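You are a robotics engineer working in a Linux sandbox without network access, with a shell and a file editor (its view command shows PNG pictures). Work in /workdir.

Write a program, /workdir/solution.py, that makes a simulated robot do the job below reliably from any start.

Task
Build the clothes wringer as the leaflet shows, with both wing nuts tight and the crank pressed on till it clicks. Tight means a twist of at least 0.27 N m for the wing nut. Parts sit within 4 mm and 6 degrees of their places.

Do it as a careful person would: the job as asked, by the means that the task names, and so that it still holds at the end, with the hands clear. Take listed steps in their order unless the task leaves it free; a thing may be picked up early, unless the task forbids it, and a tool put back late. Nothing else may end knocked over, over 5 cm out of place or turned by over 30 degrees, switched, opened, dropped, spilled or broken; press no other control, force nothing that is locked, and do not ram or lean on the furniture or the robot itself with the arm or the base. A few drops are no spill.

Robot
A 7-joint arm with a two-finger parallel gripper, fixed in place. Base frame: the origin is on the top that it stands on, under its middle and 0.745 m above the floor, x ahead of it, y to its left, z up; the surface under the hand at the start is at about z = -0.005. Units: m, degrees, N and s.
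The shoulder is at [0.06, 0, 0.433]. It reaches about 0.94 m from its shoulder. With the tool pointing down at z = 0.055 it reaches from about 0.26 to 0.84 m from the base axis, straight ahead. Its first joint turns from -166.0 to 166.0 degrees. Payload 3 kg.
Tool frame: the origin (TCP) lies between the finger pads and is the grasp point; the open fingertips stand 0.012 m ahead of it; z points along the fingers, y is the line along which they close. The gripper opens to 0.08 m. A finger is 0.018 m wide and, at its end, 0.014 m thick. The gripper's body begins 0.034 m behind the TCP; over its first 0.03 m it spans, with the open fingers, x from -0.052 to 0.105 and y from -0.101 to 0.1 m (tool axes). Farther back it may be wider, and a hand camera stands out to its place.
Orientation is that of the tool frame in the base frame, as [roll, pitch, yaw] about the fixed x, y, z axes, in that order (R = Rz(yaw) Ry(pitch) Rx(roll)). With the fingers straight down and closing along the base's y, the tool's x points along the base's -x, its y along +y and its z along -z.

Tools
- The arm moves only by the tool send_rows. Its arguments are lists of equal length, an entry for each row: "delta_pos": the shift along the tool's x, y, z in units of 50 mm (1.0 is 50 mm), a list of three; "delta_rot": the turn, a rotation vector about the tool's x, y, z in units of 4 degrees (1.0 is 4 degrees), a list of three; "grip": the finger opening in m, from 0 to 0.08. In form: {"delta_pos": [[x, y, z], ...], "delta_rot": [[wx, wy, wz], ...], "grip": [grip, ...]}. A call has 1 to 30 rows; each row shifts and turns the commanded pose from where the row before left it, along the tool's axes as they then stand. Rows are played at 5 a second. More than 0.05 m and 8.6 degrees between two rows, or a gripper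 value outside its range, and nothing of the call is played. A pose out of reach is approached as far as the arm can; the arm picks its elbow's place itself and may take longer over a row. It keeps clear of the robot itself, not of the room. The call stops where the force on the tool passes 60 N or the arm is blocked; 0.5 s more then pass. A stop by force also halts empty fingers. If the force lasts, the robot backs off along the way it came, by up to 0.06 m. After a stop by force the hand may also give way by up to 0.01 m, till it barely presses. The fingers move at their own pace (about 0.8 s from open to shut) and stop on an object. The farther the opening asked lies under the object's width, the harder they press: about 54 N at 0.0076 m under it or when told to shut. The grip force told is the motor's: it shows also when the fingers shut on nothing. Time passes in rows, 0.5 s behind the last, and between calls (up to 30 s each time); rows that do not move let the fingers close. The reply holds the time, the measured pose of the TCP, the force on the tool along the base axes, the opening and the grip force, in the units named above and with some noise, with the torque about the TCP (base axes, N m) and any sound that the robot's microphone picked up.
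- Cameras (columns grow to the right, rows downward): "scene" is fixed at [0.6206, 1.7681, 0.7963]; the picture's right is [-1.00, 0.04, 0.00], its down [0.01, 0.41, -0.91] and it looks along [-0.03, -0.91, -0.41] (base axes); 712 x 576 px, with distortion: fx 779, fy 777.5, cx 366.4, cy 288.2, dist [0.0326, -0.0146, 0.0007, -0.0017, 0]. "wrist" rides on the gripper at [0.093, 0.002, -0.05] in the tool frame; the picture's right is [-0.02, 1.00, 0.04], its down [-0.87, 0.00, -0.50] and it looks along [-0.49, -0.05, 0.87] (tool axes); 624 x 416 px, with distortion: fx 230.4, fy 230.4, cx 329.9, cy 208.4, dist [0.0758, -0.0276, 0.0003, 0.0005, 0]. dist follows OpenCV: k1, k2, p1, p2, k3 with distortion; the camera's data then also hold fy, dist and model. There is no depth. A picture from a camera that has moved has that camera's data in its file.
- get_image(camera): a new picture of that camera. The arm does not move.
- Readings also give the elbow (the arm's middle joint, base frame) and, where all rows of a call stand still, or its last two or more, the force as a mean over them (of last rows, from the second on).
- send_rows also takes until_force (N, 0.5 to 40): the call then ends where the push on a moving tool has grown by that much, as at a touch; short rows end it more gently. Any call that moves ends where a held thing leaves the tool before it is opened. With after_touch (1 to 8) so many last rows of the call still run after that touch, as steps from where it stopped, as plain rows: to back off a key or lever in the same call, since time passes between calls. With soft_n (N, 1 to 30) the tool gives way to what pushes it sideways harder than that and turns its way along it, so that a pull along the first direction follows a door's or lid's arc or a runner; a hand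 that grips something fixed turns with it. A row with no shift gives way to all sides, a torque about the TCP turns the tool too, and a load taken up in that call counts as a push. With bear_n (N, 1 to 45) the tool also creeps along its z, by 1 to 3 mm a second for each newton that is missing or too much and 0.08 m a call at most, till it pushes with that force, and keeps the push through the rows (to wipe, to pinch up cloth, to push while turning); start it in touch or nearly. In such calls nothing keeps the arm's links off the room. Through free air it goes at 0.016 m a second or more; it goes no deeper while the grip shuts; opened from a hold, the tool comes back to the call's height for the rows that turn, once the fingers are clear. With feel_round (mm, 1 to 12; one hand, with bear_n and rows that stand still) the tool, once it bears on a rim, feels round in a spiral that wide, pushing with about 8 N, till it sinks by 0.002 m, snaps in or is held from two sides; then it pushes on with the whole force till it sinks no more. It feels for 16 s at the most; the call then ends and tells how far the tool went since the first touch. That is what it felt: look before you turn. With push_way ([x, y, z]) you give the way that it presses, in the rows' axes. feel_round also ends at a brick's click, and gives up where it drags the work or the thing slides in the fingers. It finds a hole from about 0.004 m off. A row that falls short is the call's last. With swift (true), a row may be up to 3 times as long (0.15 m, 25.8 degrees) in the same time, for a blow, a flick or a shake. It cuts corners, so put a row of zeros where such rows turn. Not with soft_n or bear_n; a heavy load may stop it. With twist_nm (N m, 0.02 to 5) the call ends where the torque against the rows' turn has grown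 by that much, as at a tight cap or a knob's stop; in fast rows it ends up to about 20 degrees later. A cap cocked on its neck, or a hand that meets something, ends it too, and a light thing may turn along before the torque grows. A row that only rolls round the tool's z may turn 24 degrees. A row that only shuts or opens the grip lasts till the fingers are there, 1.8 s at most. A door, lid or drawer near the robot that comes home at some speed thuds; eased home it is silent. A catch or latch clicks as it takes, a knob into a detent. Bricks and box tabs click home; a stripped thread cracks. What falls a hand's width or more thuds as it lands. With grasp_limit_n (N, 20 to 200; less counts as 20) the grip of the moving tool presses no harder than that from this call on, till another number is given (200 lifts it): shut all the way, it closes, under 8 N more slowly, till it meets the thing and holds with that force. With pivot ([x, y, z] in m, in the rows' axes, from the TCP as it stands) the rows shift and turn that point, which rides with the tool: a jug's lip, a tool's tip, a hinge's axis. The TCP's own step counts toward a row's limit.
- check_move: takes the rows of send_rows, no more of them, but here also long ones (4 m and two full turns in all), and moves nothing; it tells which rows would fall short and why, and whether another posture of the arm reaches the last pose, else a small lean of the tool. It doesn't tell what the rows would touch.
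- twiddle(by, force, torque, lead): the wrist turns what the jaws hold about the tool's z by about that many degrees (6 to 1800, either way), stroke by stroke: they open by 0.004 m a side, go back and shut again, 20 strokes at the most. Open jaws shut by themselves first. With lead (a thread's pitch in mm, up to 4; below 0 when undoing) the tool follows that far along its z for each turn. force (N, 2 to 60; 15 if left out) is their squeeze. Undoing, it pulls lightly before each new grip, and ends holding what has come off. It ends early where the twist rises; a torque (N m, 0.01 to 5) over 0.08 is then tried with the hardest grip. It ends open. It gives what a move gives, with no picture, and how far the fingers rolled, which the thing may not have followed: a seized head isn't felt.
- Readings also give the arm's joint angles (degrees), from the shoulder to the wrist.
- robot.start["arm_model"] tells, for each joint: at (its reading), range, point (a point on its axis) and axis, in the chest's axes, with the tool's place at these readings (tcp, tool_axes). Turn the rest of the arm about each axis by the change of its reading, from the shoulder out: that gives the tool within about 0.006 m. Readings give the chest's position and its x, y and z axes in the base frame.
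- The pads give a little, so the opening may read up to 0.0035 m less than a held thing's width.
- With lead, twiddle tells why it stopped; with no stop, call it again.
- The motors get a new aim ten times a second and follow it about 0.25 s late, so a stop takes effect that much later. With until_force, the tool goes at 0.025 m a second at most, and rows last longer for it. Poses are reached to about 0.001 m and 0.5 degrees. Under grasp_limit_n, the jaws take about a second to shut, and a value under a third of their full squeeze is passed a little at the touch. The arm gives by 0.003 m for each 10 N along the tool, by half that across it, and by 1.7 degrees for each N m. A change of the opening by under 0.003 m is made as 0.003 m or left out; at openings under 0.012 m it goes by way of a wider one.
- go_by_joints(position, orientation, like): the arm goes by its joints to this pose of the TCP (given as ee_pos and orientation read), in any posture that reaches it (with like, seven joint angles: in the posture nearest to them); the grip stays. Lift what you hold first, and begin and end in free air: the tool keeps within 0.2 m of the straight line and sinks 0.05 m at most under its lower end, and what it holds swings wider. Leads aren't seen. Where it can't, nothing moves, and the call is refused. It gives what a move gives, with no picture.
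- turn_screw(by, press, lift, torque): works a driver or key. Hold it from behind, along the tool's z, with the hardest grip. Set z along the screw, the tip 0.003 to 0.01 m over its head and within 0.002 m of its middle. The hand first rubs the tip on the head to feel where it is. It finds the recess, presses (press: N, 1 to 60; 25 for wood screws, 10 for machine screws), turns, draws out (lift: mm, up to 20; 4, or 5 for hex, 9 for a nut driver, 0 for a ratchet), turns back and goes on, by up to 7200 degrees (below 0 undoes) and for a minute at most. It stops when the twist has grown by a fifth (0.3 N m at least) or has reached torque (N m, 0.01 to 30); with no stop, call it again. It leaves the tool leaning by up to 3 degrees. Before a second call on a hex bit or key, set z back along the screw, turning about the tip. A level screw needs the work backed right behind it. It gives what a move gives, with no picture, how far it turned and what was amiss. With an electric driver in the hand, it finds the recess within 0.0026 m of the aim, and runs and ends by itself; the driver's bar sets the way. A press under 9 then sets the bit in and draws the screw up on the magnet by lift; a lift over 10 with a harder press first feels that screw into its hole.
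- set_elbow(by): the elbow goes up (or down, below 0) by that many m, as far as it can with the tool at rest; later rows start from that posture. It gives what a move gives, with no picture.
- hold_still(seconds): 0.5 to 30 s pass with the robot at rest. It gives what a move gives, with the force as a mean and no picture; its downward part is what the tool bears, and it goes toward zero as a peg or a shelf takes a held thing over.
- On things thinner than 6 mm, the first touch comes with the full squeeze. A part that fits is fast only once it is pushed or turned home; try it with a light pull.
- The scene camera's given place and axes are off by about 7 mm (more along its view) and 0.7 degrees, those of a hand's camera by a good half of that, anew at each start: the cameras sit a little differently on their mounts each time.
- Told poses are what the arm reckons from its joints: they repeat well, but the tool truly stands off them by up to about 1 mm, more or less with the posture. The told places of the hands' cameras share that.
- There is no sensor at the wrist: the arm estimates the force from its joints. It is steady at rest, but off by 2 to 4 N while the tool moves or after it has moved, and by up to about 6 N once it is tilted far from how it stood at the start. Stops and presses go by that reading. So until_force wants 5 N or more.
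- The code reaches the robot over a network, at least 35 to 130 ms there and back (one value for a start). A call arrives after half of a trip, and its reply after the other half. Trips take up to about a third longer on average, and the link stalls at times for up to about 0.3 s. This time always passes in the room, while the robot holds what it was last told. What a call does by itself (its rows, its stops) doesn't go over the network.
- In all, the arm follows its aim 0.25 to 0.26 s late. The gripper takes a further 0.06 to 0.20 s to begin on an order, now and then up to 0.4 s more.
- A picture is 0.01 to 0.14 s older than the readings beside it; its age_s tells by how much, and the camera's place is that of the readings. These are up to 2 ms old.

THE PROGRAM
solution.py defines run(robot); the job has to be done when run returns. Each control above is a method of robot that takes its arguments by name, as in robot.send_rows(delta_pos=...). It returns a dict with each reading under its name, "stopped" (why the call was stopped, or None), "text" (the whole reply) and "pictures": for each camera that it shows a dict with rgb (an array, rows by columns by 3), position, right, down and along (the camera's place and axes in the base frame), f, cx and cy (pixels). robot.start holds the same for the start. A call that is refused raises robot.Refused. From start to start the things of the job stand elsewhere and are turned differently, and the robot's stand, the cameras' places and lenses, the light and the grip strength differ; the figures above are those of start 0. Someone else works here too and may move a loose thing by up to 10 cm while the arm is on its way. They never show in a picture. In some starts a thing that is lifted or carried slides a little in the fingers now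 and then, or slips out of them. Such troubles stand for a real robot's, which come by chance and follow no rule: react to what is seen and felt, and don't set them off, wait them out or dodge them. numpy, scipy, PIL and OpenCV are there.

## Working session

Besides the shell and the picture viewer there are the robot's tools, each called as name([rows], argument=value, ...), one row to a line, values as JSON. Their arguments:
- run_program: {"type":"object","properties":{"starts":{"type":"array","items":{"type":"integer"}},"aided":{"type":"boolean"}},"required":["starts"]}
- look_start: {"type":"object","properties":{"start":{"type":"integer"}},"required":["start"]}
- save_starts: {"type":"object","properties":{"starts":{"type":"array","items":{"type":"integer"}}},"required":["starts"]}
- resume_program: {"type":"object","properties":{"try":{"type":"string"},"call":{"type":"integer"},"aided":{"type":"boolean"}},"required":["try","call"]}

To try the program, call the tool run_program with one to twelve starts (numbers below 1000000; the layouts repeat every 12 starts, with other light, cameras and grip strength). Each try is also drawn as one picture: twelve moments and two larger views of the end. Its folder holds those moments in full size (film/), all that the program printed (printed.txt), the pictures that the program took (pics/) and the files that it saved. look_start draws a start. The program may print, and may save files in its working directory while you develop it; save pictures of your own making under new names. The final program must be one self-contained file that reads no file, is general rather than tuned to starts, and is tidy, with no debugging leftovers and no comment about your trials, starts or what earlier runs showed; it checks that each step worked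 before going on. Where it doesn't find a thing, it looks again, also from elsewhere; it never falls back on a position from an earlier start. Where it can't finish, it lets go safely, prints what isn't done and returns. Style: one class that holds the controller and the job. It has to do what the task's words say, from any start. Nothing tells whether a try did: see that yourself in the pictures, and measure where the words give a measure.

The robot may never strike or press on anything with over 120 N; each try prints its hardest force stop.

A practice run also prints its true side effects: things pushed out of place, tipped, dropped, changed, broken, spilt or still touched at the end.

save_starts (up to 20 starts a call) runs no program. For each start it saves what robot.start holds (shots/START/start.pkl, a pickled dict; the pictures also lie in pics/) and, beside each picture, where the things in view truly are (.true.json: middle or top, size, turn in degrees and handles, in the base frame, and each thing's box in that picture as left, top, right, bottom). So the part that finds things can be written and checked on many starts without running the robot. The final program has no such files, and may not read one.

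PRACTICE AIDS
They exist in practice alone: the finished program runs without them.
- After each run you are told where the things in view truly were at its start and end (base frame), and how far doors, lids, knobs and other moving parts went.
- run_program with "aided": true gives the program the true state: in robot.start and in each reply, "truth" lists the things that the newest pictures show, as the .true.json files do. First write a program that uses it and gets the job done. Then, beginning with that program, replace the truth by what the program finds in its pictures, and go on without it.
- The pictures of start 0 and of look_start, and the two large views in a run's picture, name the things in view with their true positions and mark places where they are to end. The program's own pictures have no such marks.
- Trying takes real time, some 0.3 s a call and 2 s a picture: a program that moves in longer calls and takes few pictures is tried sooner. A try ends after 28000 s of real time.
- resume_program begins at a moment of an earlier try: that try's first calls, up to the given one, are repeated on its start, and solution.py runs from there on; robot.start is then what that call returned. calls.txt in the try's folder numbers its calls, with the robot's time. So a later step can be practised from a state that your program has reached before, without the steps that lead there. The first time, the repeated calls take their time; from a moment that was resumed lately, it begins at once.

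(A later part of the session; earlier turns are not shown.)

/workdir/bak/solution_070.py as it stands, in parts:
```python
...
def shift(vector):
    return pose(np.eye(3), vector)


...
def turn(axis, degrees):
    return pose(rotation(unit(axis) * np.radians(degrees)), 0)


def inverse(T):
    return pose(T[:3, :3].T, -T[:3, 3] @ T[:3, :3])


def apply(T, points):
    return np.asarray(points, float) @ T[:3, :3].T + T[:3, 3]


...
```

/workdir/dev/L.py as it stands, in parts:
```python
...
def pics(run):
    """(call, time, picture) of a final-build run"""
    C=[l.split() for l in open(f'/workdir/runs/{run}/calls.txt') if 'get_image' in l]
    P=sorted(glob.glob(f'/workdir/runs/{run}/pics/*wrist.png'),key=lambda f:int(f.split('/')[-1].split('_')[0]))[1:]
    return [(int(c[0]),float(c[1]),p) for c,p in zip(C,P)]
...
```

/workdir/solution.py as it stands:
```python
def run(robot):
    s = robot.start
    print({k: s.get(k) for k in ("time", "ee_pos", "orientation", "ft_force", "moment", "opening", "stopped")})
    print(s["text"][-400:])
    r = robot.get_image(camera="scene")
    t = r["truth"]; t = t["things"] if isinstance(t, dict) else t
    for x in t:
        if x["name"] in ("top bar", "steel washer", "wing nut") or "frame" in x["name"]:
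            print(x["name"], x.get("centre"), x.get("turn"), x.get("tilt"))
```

```bash
cd /workdir; cat src/e_arm.py
```

```text
# Stances for looking over the table: x, y, z (mm, frame axes), the camera's heading and its added dip (degrees).
SURVEY = [(-110, -10, 220, 200, 25), (-290, -60, 200, 200, 0), (-320, -70, 220, 270, 5), (-20, -40, 220, 270, 10),
          (-70, -20, 220, 360, -10), (180, -130, 215, 380, 25), (360, -150, 140, 360, 15), (360, 30, 140, 360, 15),
          (400, -60, 140, 270, 15), (240, 20, 150, 270, 15), (250, -170, 140, 270, 15), (370, -130, 140, 200, 15),
          (300, 20, 150, 190, 15)]
FRONT = [(50, -120, 130, 320, 0), (-50, -120, 130, 220, 0)]  # and for looking into the frame
LOOKOUT = 0.28  # the height from which the frame is looked for
HOUSING_ASIDE, HOUSING_RADIUS = 0.075, 0.055  # the round housing on one side of the wrist joint
SLIGHT_TURN = 25  # degrees: a turn of the hand that is always made the short way round
HEIGHTS = (0.05, 0.08, 0.11, 0.15, 0.19, 0.22, 0.25, 0.28, 0.32)  # at which the tool may cross the table


class WringerBuilder:
    """The arm's controller and the job."""

    def __init__(self, robot):
        self.robot = robot
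        self.reply = self.tool = self.joints = self.opening = None
        self.parts, self.steps, self.shunned, self.mirages, self.doubted = [], [], [], [], []
        self.held = self.hold = self.width = self.frame = self.site = None
        self.heard, self.askew, self.idle_twists = "", False, [0.05]
        self.note(robot.start)
        self.aim, self.grip = self.tool, min(self.opening, 0.08)
        model = robot.start["arm_model"]
        joints = np.array(model["point"]) + robot.start["chest position"]
        self.shoulder = joints[1]
        self.upper_arm, self.forearm = norm(joints[3] - joints[1]), norm(joints[4] - joints[3])
        wrist = np.array(model["tool_axes"]) @ (np.array(model["point"][4]) - model["tcp"])
        self.wrist_aside, self.wrist_back = norm(wrist[:2]), -wrist[2]
        self.forearm_bend = np.radians(angle(joints[4] - joints[3], model["axis"][4]))
        self.roll_middle = np.mean(model["range"][6])
        self.mount = inverse(self.tool) @ make_view(robot.start["pictures"]["wrist"]).told
        self.lens = np.eye(4)
        self.grey = np.log(np.full(3, 128, np.float32))
        self.finger, self.palm = solid(*finger_shape(), step=3), solid(*palm_shape(self.mount[:3, 3]), step=12)
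        self.wrist, self.body = solid(*wrist_shape(), step=20), solid([self.palm.pieces[0] / MM], step=50)
        self.scale = 1.0

    # ------------------------------------------------------------ the arm

    def note(self, reply):
        self.reply = reply
        self.tool = pose(Rotation.from_euler("xyz", reply["orientation"], degrees=True).as_matrix(), reply["ee_pos"])
        self.joints, self.opening = np.array(reply["joint angles"]), reply["opening"]
        self.heard += "".join(line for line in reply["text"].splitlines() if line.startswith("heard"))

    def grip_holds(self):
        """Tells whether the fingers hold their part as they did; if not, notes whether it has fallen or only turned."""
        gone = "left the tool" in (self.reply["stopped"] or "")
        if not gone and abs(self.opening - self.width) < min(4 * MM, self.width / 2):
            return True
        self.note(self.robot.hold_still(seconds=1.0))
        log("DROPPED" if self.opening < 0.7 * MM else "ASKEW", self.held.kind.name, self.opening, self.width)  # DEV
        self.width, self.askew = self.opening, True
        if self.opening < 0.7 * MM:
            self.lose_fallen(self.held)
            self.held = None
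        return False

    def posture(self, T):
        """The arm with its elbow up and the tool at T, for one pose or an array of them."""
        x, z = T[..., :3, 0], T[..., :3, 2]
        knuckle = T[..., :3, 3] - z * self.wrist_back - self.shoulder
        inward = unit(z * dot(knuckle, z)[..., None] - knuckle)
        span = knuckle + inward * self.wrist_aside
        length, out = np.sqrt(dot(span, span)), unit(span * [1, 1, 0])
        cosine = (length ** 2 + self.forearm ** 2 - self.upper_arm ** 2) / (2 * length * self.forearm)
        dip = (np.arccos(np.clip(cosine, -1, 1)) - np.arcsin(span[..., 2] / length) + self.forearm_bend)[..., None]
        axis, level = out * np.cos(dip) - EZ * np.sin(dip), np.cross(EZ, out)
        roll = np.degrees(np.arctan2(dot(np.cross(inward, x), z), dot(inward, x))) - self.roll_middle
        wrist = span + self.shoulder
        return Record(wrist=wrist, housing=wrist + np.cross(z, inward) * HOUSING_ASIDE, axis=axis, roll=wrapped(roll),
                      bend=np.degrees(np.arcsin(dot(np.cross(axis, z), level))), aside=dot(z, level),
                      spare=self.upper_arm + self.forearm - length)

    def lean_and_heading(self, T):
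        """A tool pose as a lean from straight down and a heading, counted the way that the last joint can turn."""
        lean = swing(-EZ, T[:3, 2])
        x = lean[:3, :3].T @ T[:3, 0]
        heading = np.degrees(np.arctan2(-x[1], -x[0]))
        out = T[:3, 3] - T[:3, 2] * self.wrist_back - self.shoulder
        roll = self.posture(T).roll + self.roll_middle
        if turn_between(T, self.tool) < SLIGHT_TURN:
            roll = wrapped(roll, self.joints[6] + self.joints[4] * np.cos(np.radians(self.joints[5])))
        return rotvec(lean), wrapped(heading, np.degrees(np.arctan2(out[1], out[0])) - roll)

    def between(self, A, B, step, swivel):
        """Tool poses from A to B, at most step metres and swivel degrees apart, easing in and out."""
        (lean_a, heading_a), (lean_b, heading_b) = self.lean_and_heading(A), self.lean_and_heading(B)
        if turn_between(A, B) < SLIGHT_TURN:
            heading_b = wrapped(heading_b, heading_a)
        sweep = abs(heading_b - heading_a) + np.degrees(norm(lean_b - lean_a))
        count = max(1, int(np.ceil(max(norm(B[:3, 3] - A[:3, 3]) / step, sweep / swivel))))
        pace = np.ones(count) if count < 3 else np.r_[0.4, np.ones(count), 0.4]
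        return [pose(rotation(lean_a + (lean_b - lean_a) * u), A[:3, 3] + (B[:3, 3] - A[:3, 3]) * u)
                @ turn(EZ, heading_a + (heading_b - heading_a) * u) @ turn(EY, 180)
                for u in np.cumsum(pace) / pace.sum()]

    def play(self, poses, **options):
        """Sends the tool through the poses, one row each; tells whether all of them were played without mishap."""
        for first in range(0, len(poses), 30):
            batch = [rounded(T) for T in poses[first:first + 30]]
            rows = [inverse(a) @ b for a, b in zip([rounded(self.aim)] + batch, batch)]
            shifts = [(row[:3, 3] / 0.05).round(7).tolist() for row in rows]
            turns = [(np.degrees(rotvec(row)) / 4).round(7).tolist() for row in rows]
            grips = [float(self.grip)] * len(rows)
            try:
                self.note(self.robot.send_rows(delta_pos=shifts, delta_rot=turns, grip=grips, **options))
            except self.robot.Refused:
                log("Refused", traceback.format_exc()[-300:])  # DEV
                return False
            self.aim = batch[-1]
            log("  play", len(rows), options or "", "at", self.where(), "err", (self.tool[:3, 3] - self.aim[:3, 3]) / MM, round(turn_between(self.tool, self.aim), 2), self.reply["ft_force"], "open", self.opening, "q", self.joints.round().tolist(), self.reply["stopped"] or "")  # DEV
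            short = (self.reply["stopped"] or "out of reach" in self.reply["text"]
                     or norm((self.tool - self.aim)[:3, 3]) > 0.03 or turn_between(self.tool, self.aim) > 12)
            log("SHORT", [l for l in self.reply["text"].splitlines() if "reach" in l]) if short and not self.reply["stopped"] else 0  # DEV
            if self.held and not self.grip_holds() or short:
                self.aim = self.tool
                return False
        return True

    def move(self, *goals, step=0.04, swivel=8.0, rest=0):
        """Moves through free air by way of the given poses; tells whether the tool arrived."""
        poses = []
        for a, b in zip((self.aim,) + goals, goals):
            poses += self.between(a, b, step, swivel)
        self.play(poses + poses[-1:] * rest)
        miss = inverse(self.aim) @ self.tool
        share = 1.0 if norm(miss[:3, 3]) > 2 * MM or turn_between(miss, np.eye(4)) > 1 else 0.2 * (len(poses) > 3)
        self.aim = self.aim @ pose(rotation(rotvec(miss) * share), miss[:3, 3] * share)
        return norm(self.tool[:3, 3] - goals[-1][:3, 3]) < 6 * MM and turn_between(self.tool, goals[-1]) < 3

    def steer(self, goal, step=0.004, rest=1, **options):
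        """A short move that also makes up for what the tool now stands off its aim."""
        return self.play((poses := self.between(self.aim, goal @ inverse(self.tool) @ self.aim, step, 3.0))
                         + poses[-1:] * rest, **options)

    def feel(self, goal, force, step=0.004):
        """Steers to a pose until something stands in the way; gives the distance that is left."""
        left, held = np.inf, self.held
        while not self.steer(goal, step, until_force=force) and self.held is held:
            before, left = left, norm((self.tool - goal)[:3, 3])
            if left < 1.5 * MM or left > before - MM:
                break
        return norm((self.tool - goal)[:3, 3])

    def set_grip(self, opening, **options):
        self.grip = float(np.clip(opening, 0, 0.08))
        self.play([self.aim] * 2, **options)

    def picture(self):
        """A new view from the hand's camera, which also tells the tool's pose more finely than the readings."""
        picture = self.robot.get_image(camera="wrist")["pictures"]["wrist"]
        view = make_view(picture)
        view.T, view.tool, view.opening = view.told @ self.lens, view.told @ inverse(self.mount), self.opening
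        self.balance(view)
        view.id = keep_shot(picture, self)  # DEV
        return view

    def stance(self, x, y, z, heading, pitch=0.0):
        """A tool pose over the board's point (mm): the camera looks along heading, and further down by pitch."""
        return self.site @ at_mm(x, y, z) @ turn(EZ, heading) @ turn(EY, 180 + pitch)
```

```bash
cd /workdir && cp bak/solution_070.py solution.py; grep -l "hardest press" -r runs/*/*.txt dev/*.py 2>/dev/null | head; python - <<'E'
import glob, cv2, numpy as np, json, pickle
import importlib.util
sp=importlib.util.spec_from_file_location('S','bak/solution_070.py'); S=importlib.util.module_from_spec(sp); sp.loader.exec_module(S)
print(pickle.load(open(glob.glob('shots/*/start.pkl')[0],'rb'))['text'])
d='runs/070_start428'
calls=[l.split() for l in open(d+'/calls.txt')]
pics=sorted(glob.glob(d+'/pics/*_wrist.png'), key=lambda p:int(p.split('/')[-1].split('_')[0]))[1:]
gi=[c for c in calls if c[-1]=='get_image']
F=S.shift([0.5335,0.098,0.004])@S.turn(S.EZ,130)
t=[]
for g,p in zip(gi,pics):
    if 258<int(g[0])<336:
        j=json.load(open(p[:-3]+'json'))
        print(g[0],g[1],p[-14:], (S.apply(S.inverse(F),j['position'])*1000).round(), (np.array(j['along'])@F[:3,:3]).round(2), (np.array(j['right'])@F[:3,:3]).round(2))
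        im=cv2.resize(cv2.imread(p)[::-1,::-1],(390,260),interpolation=cv2.INTER_AREA); im=(255*(im/255.)**.8).astype(np.uint8)
        cv2.putText(im,f'{g[0]} {g[1]}s',(4,16),0,.5,(0,255,255),1); t.append(im)
while len(t)%4: t.append(t[0]*0)
cv2.imwrite('/tmp/a.png',np.vstack([np.hstack(t[i:i+4]) for i in range(0,len(t),4)]))
E
sed -n '280,334p' runs/070_start428/calls.txt | awk '{printf "%s:%s%s ", $1,$2,($4=="send_rows"?"":"(img)")}'
```

```text
runs/072_start428/printed.txt
time: 0.0
ee_pos: [0.0572, 0.4448, 0.2973]
orientation: [179.9, 0.0, -179.9]
ft_force: [0.0, 0.0, 0.0]
moment: [0.0, 0.0, 0.0]
opening: 0.08
grip_force: 0.1
joint angles: [66.8, -5.5, 23.8, 146.8, 3.6, 38.2, 87.7]
elbow: [0.047, 0.0541, 0.755]
chest position: [-0.0, 0.0002, 0.4331]
chest axes: [[1.0, 0.0005, 0.0], [-0.0005, 1.0, 0.0], [0.0, 0.0, 1.0]]
261 513.8 /297_wrist.png [ 12. -22. 244.] [ 0.56  0.06 -0.82] [-0.08  1.    0.01]
263 519.5 /300_wrist.png [373. -62. 117.] [ 0.02 -0.57 -0.82] [1.   0.01 0.01]
265 521.0 /302_wrist.png [377.  -3.  94.] [ 0.02 -0.57 -0.82] [1.   0.01 0.02]
275 539.3 /312_wrist.png [-192.   17.  239.] [ 0.57  0.06 -0.82] [-0.09  1.    0.01]
281 547.8 /319_wrist.png [-192.   20.  244.] [ 0.57  0.06 -0.82] [-0.08  1.    0.01]
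283 553.4 /321_wrist.png [250. -36. 120.] [ 0.57 -0.05 -0.82] [0.1  0.99 0.01]
285 555.6 /323_wrist.png [178. -22.  63.] [ 0.81 -0.1  -0.58] [ 0.1   0.99 -0.02]
287 558.6 /325_wrist.png [250. -33. 121.] [ 0.57 -0.05 -0.82] [0.11 0.99 0.01]
289 560.8 /327_wrist.png [179. -17.  64.] [ 0.81 -0.12 -0.58] [ 0.11  0.99 -0.05]
296 571.7 /334_wrist.png [196. -24. 139.] [ 0.57 -0.04 -0.82] [0.09 1.   0.01]
298 575.3 /336_wrist.png [283.  54. 139.] [ 0.06 -0.57 -0.82] [1.   0.08 0.02]
300 578.8 /339_wrist.png [374. -18. 139.] [-0.54 -0.16 -0.82] [ 0.26 -0.97  0.02]
302 585.3 /341_wrist.png [250. -34. 121.] [ 0.57 -0.04 -0.82] [0.09 1.   0.01]
304 587.4 /343_wrist.png [179. -20.  64.] [ 0.81 -0.1  -0.58] [ 0.09  0.99 -0.04]
313 603.8 /352_wrist.png [259. -87. 136.] [-0.21  0.27 -0.94] [0.39 0.91 0.17]
318 615.6 /358_wrist.png [ 272. -109.  128.] [ 0.04  0.57 -0.82] [-1.    0.09  0.01]
320 617.1 /360_wrist.png [ 263. -168.  104.] [ 0.04  0.57 -0.82] [-1.    0.09  0.01]
328 630.0 /368_wrist.png [ 10. -23. 244.] [ 0.57  0.06 -0.82] [-0.08  1.    0.01]
334 637.8 /374_wrist.png [ 11. -23. 260.] [ 0.57  0.06 -0.82] [-0.08  1.    0.02]
280:547.7 281:547.8(img) 282:553.3 283:553.4(img) 284:555.5 285:555.6(img) 286:558.5 287:558.6(img) 288:560.7 289:560.8(img) 290:562.0 291:564.0 292:565.8 293:568.0 294:569.8 295:571.6 296:571.7(img) 297:575.2 298:575.3(img) 299:578.7 300:578.8(img) 301:585.2 302:585.3(img) 303:587.4 304:587.4(img) 305:588.6 306:590.6 307:591.6 308:593.8 309:595.7 310:597.5 311:601.1 312:603.7 313:603.8(img) 314:606.1 315:607.3 316:610.0 317:615.5 318:615.6(img) 319:617.0 320:617.1(img) 321:618.3 322:620.9 323:621.9 324:623.1 325:624.9 326:628.8 327:630.0 328:630.0(img) 329:631.4 330:632.4 331:634.1 332:635.3 333:637.7 334:637.8(img) 
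```

View /tmp/a.png

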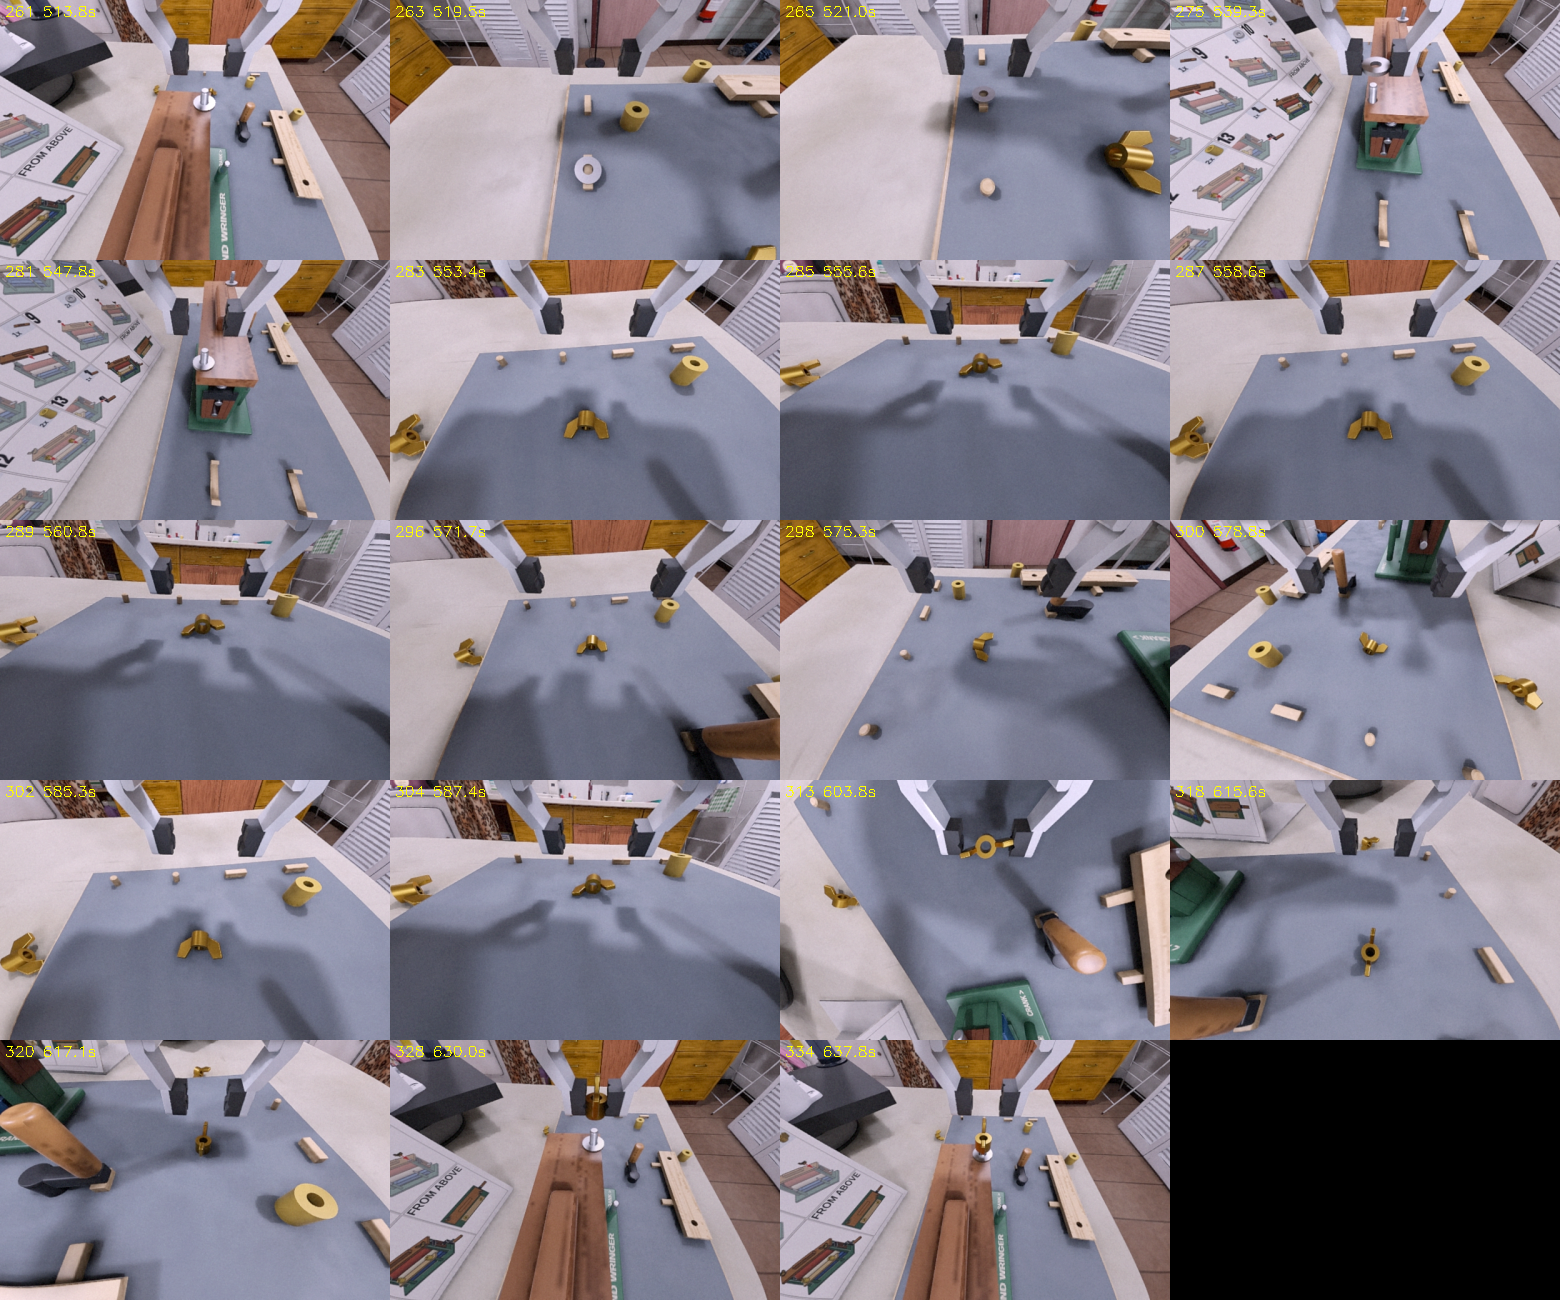

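View /workdir/runs/070_start428/film/05_610s.png

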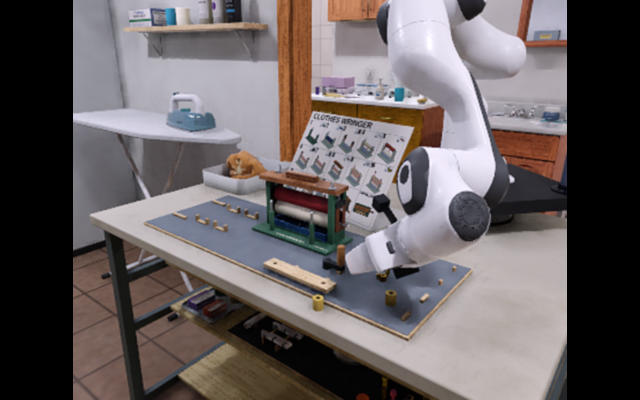

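```bash
cd /workdir && sed -n 1,328p src/g_plan.py
```

```text
    # ------------------------------------------------------------ planning

    def hand(self, T, opening):
        """The palm and both fingers as (solid, pose) pairs."""
        out = shift(EY * opening / 2)
        return [(self.palm, T), (self.finger, T @ out), (self.finger, T @ np.diag([-1, -1, 1, 1]) @ out)]

    def obstacles(self, but=None):
        return self.fixed + self.scenery(but)[1:]

    def strain(self, T):
        """How awkward tool poses are for the arm; infinite where they can't be taken."""
        arm, lean = self.posture(T), np.degrees(np.arccos(np.clip(-T[..., 2, 2], -1, 1)))
        cost = (lean / 60 + 3 * ramp(np.abs(arm.roll), 130, 180) ** 2 + 6 * ramp(arm.bend, 25, -25) ** 2
                + 2 * arm.aside ** 2 + 2 * ramp(arm.spare, 0.04, 0.005) ** 2 + 3 * ramp(arm.spare, 0.39, 0.425))
        return np.where((lean < 72) & (arm.spare > 0.005) & (arm.spare < 0.425) & (arm.bend > -25), cost, np.inf)

    def crowding(self, T, opening, things):
        """How tight the hand stands among things; infinite where it touches them."""
        arm, cost = self.posture(T), 0.0
        wrist = (self.wrist, shift(arm.wrist) @ swing(EZ, arm.axis))
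        pairs = [(wrist, thing) for thing in things] + [((self.body, T), self.keep_out)]
        if any(gap(*pair, FREE_AIR) < FREE_AIR for pair in pairs):
            return np.inf
        for piece, least, ample in zip(self.hand(T, opening), (2.5, 0.4, 0.4), (10, 4, 4)):
            for thing in things:
                room = gap(piece, thing, ample * MM) / MM
                if room < least:
                    return np.inf
                on_floor = piece[0] is self.finger and (thing is self.table or thing is self.board)
                cost += (0.1 if on_floor else 1.2) * ((ample - room) / (ample - least)) ** 2
        return cost

    def housing_room(self, T):
        """How far the wrist's housing keeps from the kit, wherever the arm may swing it round a tool at pose T."""
        arm = self.posture(T)
        swings = np.linspace(-1, 1, 9) * (30 + 70 * ramp(arm.bend, 35, -20))
        middles = np.array([apply(T @ turn(EZ, a) @ inverse(T), arm.housing) for a in swings])
        tall = [self.stand] + [(part.kind.solid, part.T) for part in self.parts if part.seat]
        return min(cdist(s.points, apply(inverse(P), middles)).min() for s, P in tall) - HOUSING_RADIUS

    def room(self, T):
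        """How far the hand and what it holds keep from everything at tool pose T, up to the width of free air."""
        moving = self.hand(T, max(self.grip, self.opening))
        moving += [(self.held.kind.solid, T @ self.hold)] if self.held else []
        things = self.obstacles(self.held) + [self.keep_out]
        return min(gap(piece, thing, FREE_AIR) for thing in things for piece in moving)

    def way_out(self, T):
        """The nearest pose in free air that the tool reaches from T in a straight line, or None."""
        least = min(self.room(T) - 0.5 * MM, 2 * MM)
        ahead, front = self.frame[:3, 0], -self.frame[:3, 1]
        for way in (unit(backward(T) + outward(T)), backward(T), -T[:3, 2], unit(front + EZ / 3), unit(ahead + EZ / 3),
                    unit(EZ / 3 - front)):
            for length in np.arange(0, 0.17, 0.005):
                room = self.room(P := shift(way * length) @ T)
                if room < least:
                    break
                over = (raised(P, up) for up in np.arange(0.015, 0.21 - P[2, 3], 0.015))
                if room >= FREE_AIR and all(self.room(Q) > 6 * MM for Q in over):
                    return P
        return None

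    def route(self, start, end):
        """Poses that lead from one pose in free air to another: up as far as needed, across, and down."""
        ends = [[T] + [raised(T, z - T[2, 3]) for z in HEIGHTS if z > T[2, 3] + 0.01] for T in (start, end)]
        lowest = self.floors[1] + min(0.1, norm((end - start)[:2, 3]))
        ways = sorted(([a, b] for a in ends[0] for b in ends[1] if min(a[2, 3], b[2, 3]) > lowest),
                      key=lambda way: way[0][2, 3] + way[1][2, 3])
        for by_front in (False, True):
            for way in ways:
                if by_front:
                    heading = np.mean([self.lean_and_heading(T)[1] for T in way])
                    front = shift(np.r_[self.spot(170, -140, 0)[:2, 3], max(T[2, 3] for T in way)])
                    way.insert(1, front @ turn(EZ, heading) @ turn(EY, 180))
                poses = [T for a, b in zip(way, way[1:]) for T in self.between(a, b, 0.02, 10)]
                arm = self.posture(np.array(poses))
                if arm.spare.min() > 0.002 and arm.bend.min() > min(0, arm.bend[0] - 5, arm.bend[-1] - 5) and all(
                        self.room(T) > FREE_AIR - MM for first in (2, 0, 3, 1) for T in poses[first::4]):
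                    return way
        return None

    def get_free(self):
        """The nearest pose in free air; where no straight line leads to one, the tool first feels its way upward."""
        heights = np.arange(self.tool[2, 3] + 0.03, self.frame[2, 3] + 0.27, 0.03).tolist()
        while (free := self.way_out(self.aim)) is None and heights:
            log("NO WAY OUT")  # DEV
            if self.feel(raised(self.tool, heights.pop(0) - self.tool[2, 3]), 10) > 0.01:
                break
        return self.aim if free is None else free

    def unfold(self):
        """Swings the shoulder back, high over the work, once the elbow has gone over it and nears its stops."""
        free = self.get_free()
        self.move(free, raised(free, 0.4 - free[2, 3]), rest=1)
        roll = self.posture(self.tool).roll + self.roll_middle
        like = [float(a) for a in (np.degrees(np.arctan2(self.tool[1, 3], self.tool[0, 3])), 10, 0, 120, 0, 50, roll)]
        with suppress(self.robot.Refused):
            self.note(self.robot.go_by_joints(position=self.reply["ee_pos"], orientation=self.reply["orientation"],
                                              like=like))
        log("UNFOLD", like, self.joints, self.reply["text"][:300])  # DEV
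        self.aim = self.tool

    def travel(self, goal):
        """Goes to a tool pose, over and around things and feeling its way in; tells whether the tool arrived."""
        if self.joints[1] < 0 and abs(self.joints[2]) > 90:
            self.unfold()
        start, end = self.get_free(), self.way_out(goal)
        way = None if end is None else self.route(start, end)
        log("travel", apply(inverse(self.frame), goal[:3, 3]) / MM, way and [int(T[2, 3] / MM) for T in way], end is None)  # DEV
        if way is None:
            return False
        way = [start] + way + [end]
        way = [b for a, b in zip([self.aim] + way, way) if not np.allclose(a, b)] or [end]
        return self.move(*way, rest=1) and (np.allclose(end, goal) or self.feel(goal, 10) < 3 * MM)

    def seat_goals(self, seat):
        """Where a part may be let go for a seat: in it, or a little above, from where it slides home."""
        return [Record(T=about(raised(T, drop * MM)[:3, 3], turn(self.frame[:3, 0], tilt)) @ raised(T, drop * MM),
                       seat=seat, drop=drop * MM, tilt=tilt, cost=drop / 6 + tilt / 8)
                for T in lookalikes(seat.kind, seat.T) for drop in seat.drops for tilt in seat.tilts]

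    def berths(self, part, things):
        """Poses in which a part can rest on free places of the board."""
        kind, s = part.kind, part.kind.solid
        points = np.array([self.spot(x, y, BOARD_TOP)[:3, 3]
                           for x in range(-340, 380, 20) for y in range(-180, 60, 20)])
        room = np.min([distance(other, apply(inverse(P), points + EZ * 5 * MM)) for other, P in things[2:]], axis=0)
        beside = distance(self.stand[0], apply(inverse(self.frame), points))
        costs = (4 * ramp(room, 0.08, 0) ** 2 + 2 * ramp(beside, 0.13, 0.05)
                 + np.linalg.norm(points - part.T[:3, 3], axis=1) + 6 * np.abs(np.linalg.norm(points, axis=1) - 0.6))
        rests = [(T, period) for down, period in kind.rests[:3]
                 if (size := np.ptp(apply(T := resting(s, down), s.corners), axis=0)).min() > 0.2 * size[2]]
        chosen, found = [], []
        for k in np.argsort(costs):
            if len(chosen) < 3 + 3 * kind.large and all(norm(points[k] - points[other]) > 0.07 for other in chosen):
                chosen.append(k)
                poses = [shift(points[k]) @ turn(EZ, a) @ T for T, period in rests for a in range(0, period, 30)]
                found += [(costs[k] + 3 * (T[2, 2] < 0.9), T) for T in poses
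                          if all(gap((s, T), thing, 0.01) >= 0.01 for thing in things[2:])]
        if kind.name == "shelf":
            found += [(0.0, T) for T in (self.spot(*SHELF_REST) @ at_mm(x, 0, 0) for x in (0, 20, -20))
                      if all(gap((s, T), thing, 0.005) >= 0.005 for thing in things[4:])]
        return found

    def berth_goals(self, kind, T, cost):
        """Where a part may be let go to rest at T: there, or tipped so little that it settles there."""
        s, goals = kind.solid, []
        if T[2, 2] < 0.99:
            tilts = [(EX, 13)] if kind.name == "bar" and T[2, 2] < -0.5 else []
        elif kind.large:
            tilts = [(EX, 62)] + [(EY, 72), (EY, 80)] * (kind.name == "pan") if len(kind.rests) > 1 else []
        else:
            axes = [EY] if kind.tube else [EY, EX]
            tilts = [(axis, tilt) for tilt in ((8,) if s.half[2] > 0.02 else (9, 18)) for axis in axes]
        for P in lookalikes(kind, T):
            goals += [Record(T=raised(P, up * MM), rest=T, seat=None, drop=up * MM, cost=cost + up) for up in (0, 3)]
            for tipped in [P @ turn(axis, side * tilt) for axis, tilt in tilts for side in SIDES]:
                corner = s.corners[apply(tipped, s.corners)[:, 2].argmin()]
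                goals.append(Record(T=shift(apply(P, corner) - apply(tipped, corner)) @ tipped, rest=T, seat=None,
                                    drop=0.0, cost=cost + min(turn_between(P, tipped) / 8, 3)))
        return goals

    def appraise(self, grasp, option, things):
        """What the tightness of taking or letting go a part by a grasp adds to the cost; notes the best opening."""
        T = option.T @ (grasp.H if hasattr(option, "seat") else grasp.G)
        alike = [P for P in self.shunned if norm((T - P)[:3, 3]) < 0.03 and abs(T[:3, 1] @ P[:3, 1]) > 0.95]
        same = sum(norm((T - P)[:3, 3]) < 0.01 and turn_between(T, P) < 18 for P in alike)
        shut = self.crowding(T, grasp.width, things) + len(alike) + (0, 4, np.inf)[min(2, same)]
        if shut == np.inf:
            return shut
        near = 10 * ramp(self.housing_room(T), 15 * MM, -5 * MM)
        if hasattr(option, "seat"):
            return near + (shut + self.crowding(T, grasp.width + LET_GO, things)) / 2
        cost, option.opening = min((extra + self.crowding(T, grasp.width + more, things), grasp.width + more)
                                   for more, extra in ((12 * MM, 0), (6 * MM, 0.5)))
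        return near + shut + cost

    def plan(self, part, goals, things, berths=()):
        """The first move on the cheapest way to bring a part to one of the goals, if need be by way of berths.

        Places and grasps are the nodes of a graph; its edges are checked for room only once they lie on the best path.
        """
        kind, grasps = part.kind, part.kind.grasps
        if self.held:
            grasps = [Record(G=inverse(self.hold), H=inverse(self.hold), width=self.opening, cost=0, fits=True)]
        takes = [[Record(T=P, cost=5) for P in lookalikes(kind, T)] for T in [part.T] + [T for _, T in berths]] + [[]]
        puts = [[]] + [self.berth_goals(kind, T, cost) for cost, T in berths] + [goals]
        end, edges = len(puts) - 1, {}
        for place in range(end + 1):
            for options, way in ((takes[place], 1), (puts[place], -1)):
                holds = np.array([grasp.G if way > 0 else grasp.H for grasp in grasps])
                tools = np.array([option.T for option in options]).reshape(-1, 1, 4, 4) @ holds
                lowest = (tools[..., 2, :3] @ self.palm.corners.T).min(-1) + tools[..., 2, 3]
                costs = np.where(lowest > self.floors[int(0 < place < end)] + 2 * MM, self.strain(tools), np.inf)
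                suited = [grasp.fits or not (place == end and goals[0].seat) for grasp in grasps]
                for k, g in np.argwhere((costs < np.inf) & suited):
                    cost = costs[k, g] + options[k].cost + (grasps[g].cost if way > 0 else 0.1)
                    edges.setdefault((place, end + 1 + g)[::way], []).append([cost, False, options[k]])
        if self.held:
            edges[0, end + 1] = [[1, True, Record(T=None, opening=None)]]
        weights = np.zeros((end + 1 + len(grasps),) * 2)
        for edge, options in edges.items():
            options.sort(key=lambda option: option[0])
            weights[edge] = options[0][0]
        weights = csr_matrix(weights)
        while True:
            costs, before = dijkstra(weights, indices=0, return_predecessors=True)
            if costs[end] == np.inf:
                return None
            nodes = [end]
            while nodes[0]:
                nodes.insert(0, before[nodes[0]])
            path = list(zip(nodes, nodes[1:]))
            edge = next((edge for edge in path[:1] + path[:0:-1] if not edges[edge][0][1]), None)
            if edge is None:
                take, put = (edges[edge][0][2] for edge in path[:2])
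                return Record(part=part, cost=costs[end], grasp=grasps[nodes[1] - end - 1], T=take.T,
                              moves=len(path) // 2,  # DEV
                              opening=take.opening, goal=put)
            cost, _, option = edges[edge][0]
            option = Record(**vars(option))
            edges[edge][0] = [cost + self.appraise(grasps[max(edge) - end - 1], option, things), True, option]
            edges[edge].sort(key=lambda option: option[0])
            weights[edge] = edges[edge][0][0]

    def plan_step(self, seat):
        """The best next move for a seat, with any of the loose parts of its kind that have been seen."""
        goals, plans = self.seat_goals(seat), []
        for roundabout in (False, True):
            for part in self.loose(seat.kind):
                things = self.obstacles(part)
                plans.append(self.plan(part, goals, things, self.berths(part, things) if roundabout else ()))
            best = min(filter(None, plans), key=lambda plan: plan.cost, default=None)
            if best and best.cost < 20:
                break
        return best

    def plan_aside(self, part, *away_from):
        """The best move that brings a part to another, free place, and well away from the given things."""
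        things = self.obstacles(part)
        goals = [goal for cost, T in self.berths(part, things) if part is self.held or norm((T - part.T)[:2, 3]) > 0.05
                 if all(gap((part.kind.solid, T), thing, 0.055) >= 0.055 for thing in away_from)
                 for goal in self.berth_goals(part.kind, T, cost)]
        if part is self.held and part.kind.large:
            goals.append(Record(T=part.T, rest=part.T, seat=None, drop=0.0, cost=0.0))
        return self.plan(part, goals, things) if goals else None

    def plan_pinch(self, part):
        """A move that gets a small part out of a spot or a lie in which none of its grasps has room.

        If it can be, the part is tipped toward the nearest of its rests; a washer on its edge so that it falls flat.
        """
        if part.kind.large:
            return None
        s, things, best = part.kind.solid, self.obstacles(part), None
        now, rest = -part.T[2, :3], nearest_rest(part.kind, part.T) @ part.T[:3, :3]
        downs = [(0, rest), (1, unit(rest + now)), (8, now)]
        if part.kind.name == "washer" and abs(part.T[2, 2]) < 0.2:
            downs = [(0, unit(0.32 * EZ + now))]
        places = np.unique([apply(T, s.middle)[:2].round(4) for _, T in self.berths(part, things)], axis=0)
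        rests = [(cost, shift(np.r_[place, self.floors[1]]) @ turn(EZ, a) @ resting(s, down))
                 for place in places if norm(place - part.T[:2, 3]) > 0.03
                 for a in range(0, 360, 45) for cost, down in downs]
        goals = [Record(T=raised(T, up * MM), rest=T, seat=None, drop=up * MM, cost=cost + up / 3)
                 for cost, T in rests for up in (0, 4, 8)]
        poses = np.array([goal.T for goal in goals]).reshape(-1, 4, 4)
        for grasp in pinches(s, part.T):
            take, cost = Record(T=part.T), grasp.cost + self.strain(part.T @ grasp.G)
            bound = best.cost if best else np.inf
            if cost < bound and (cost := cost + self.appraise(grasp, take, things)) < bound:
                costs = cost + self.strain(poses @ grasp.G) + [goal.cost for goal in goals]
                best = next((Record(part=part, cost=costs[k], grasp=grasp, goal=goals[k], **vars(take))
                             for k in np.argsort(costs)
                             if costs[k] < bound and self.appraise(grasp, goals[k], things) < 3), best)
        return best

    def plan_clearing(self, part):
        """A move that takes away a loose neighbour of a part, the nearest that can be taken."""
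        hemmed = (part.kind.solid, part.T)
        near = [(gap(hemmed, (other.kind.solid, other.T), 0.05), k)
                for k, other in enumerate(self.parts) if other is not part and not other.seat and other.T is not None]
        plans = (self.plan_aside(self.parts[k], hemmed) for room, k in sorted(near) if room < 0.05)
        return next(filter(None, plans), None)

    def within_reach(self, kind, T, things):
        """Whether any grasp of a part at pose T has room among the things."""
        return any(self.strain(P @ grasp.G) < 6 and self.appraise(grasp, Record(T=P), things) < np.inf
                   for P in lookalikes(kind, T) for grasp in kind.grasps)

    def plan_drag(self, part):
        """Where the shut fingertips can bear on a part that can't be grasped, and a way to draw it that frees it."""
        def clear(way):
            return all(gap((s, shift(way * u + EZ * 3 * MM) @ part.T), thing, MM) > gap((s, part.T), thing, MM) - 2 * MM
                       for u in (0.3, 0.6, 1) for thing in things)

        def drawback(way):
            off_frame = min(norm(middle + way - self.frame[:3, 3]), 0.25)
            return abs(norm(middle + way) - 0.6) - off_frame - self.within_reach(part.kind, shift(way) @ part.T, things)

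        def possible(T):
            return self.strain(T) < np.inf and self.crowding(T, 0, things) < np.inf

        s, things = part.kind.solid, self.obstacles(part)
        points, middle = apply(part.T, s.points), apply(part.T, s.middle)
        headings = [pose(self.frame[:3, :3], 0) @ turn(EZ, a) for a in range(0, 360, 30)]
        ways = sorted(filter(clear, (T[:3, 0] * length for length in (0.06, 0.03) for T in headings)), key=drawback)
        highest = np.where(cdist(points[:, :2], points[:, :2]) < 0.02, points[:, 2], -np.inf).max(1)
        tops = points[points[:, 2] > highest - 4 * MM]
        spots = np.array([tops[near].mean(0) for near in cdist(tops[::len(tops) // 40 + 1], tops) < 0.018])
        spots += np.clip((tops.mean(0) - spots) * [1, 1, 0], -5 * MM, 5 * MM)
        leans = [T @ turn(EY, 180 + lean) for T in headings for lean in (0, 20, -20, 40, -40, 62, -62)]
        leans += [turn(unit(cross(middle, EZ)), 20) @ T @ turn(EY, 180) for T in headings]
        tips = [T @ at_mm(*np.sign(T[2, :2].round(1)) * [8.7, 14.5], -12) for T in leans]
        tools = np.array([shift(spot) @ T for spot in spots for T in tips])
        costs = self.strain(tools) + 4 * np.linalg.norm(tools[:, :2, 3] - middle[:2], axis=1) / s.radius
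        costs += 3 * sum(np.linalg.norm(tools[:, :3, 3] - T[:3, 3], axis=1) < 0.015 for T in self.shunned)
        best = list(islice(filter(possible, tools[np.argsort(costs)]), 100))
        return next(((T, way) for way in ways[:6] for T in best
                     if all(possible(shift(way * u) @ T) for u in (1, 0.3, 0.6))), None)

    def plan_next(self, seat):
        """The next move toward filling a seat, or None."""
        others = (way(part) for way in (self.plan_aside, self.plan_pinch, self.plan_clearing)
                  for part in self.loose(seat.kind))
        return self.plan_step(seat) or next(filter(None, others), None)
```

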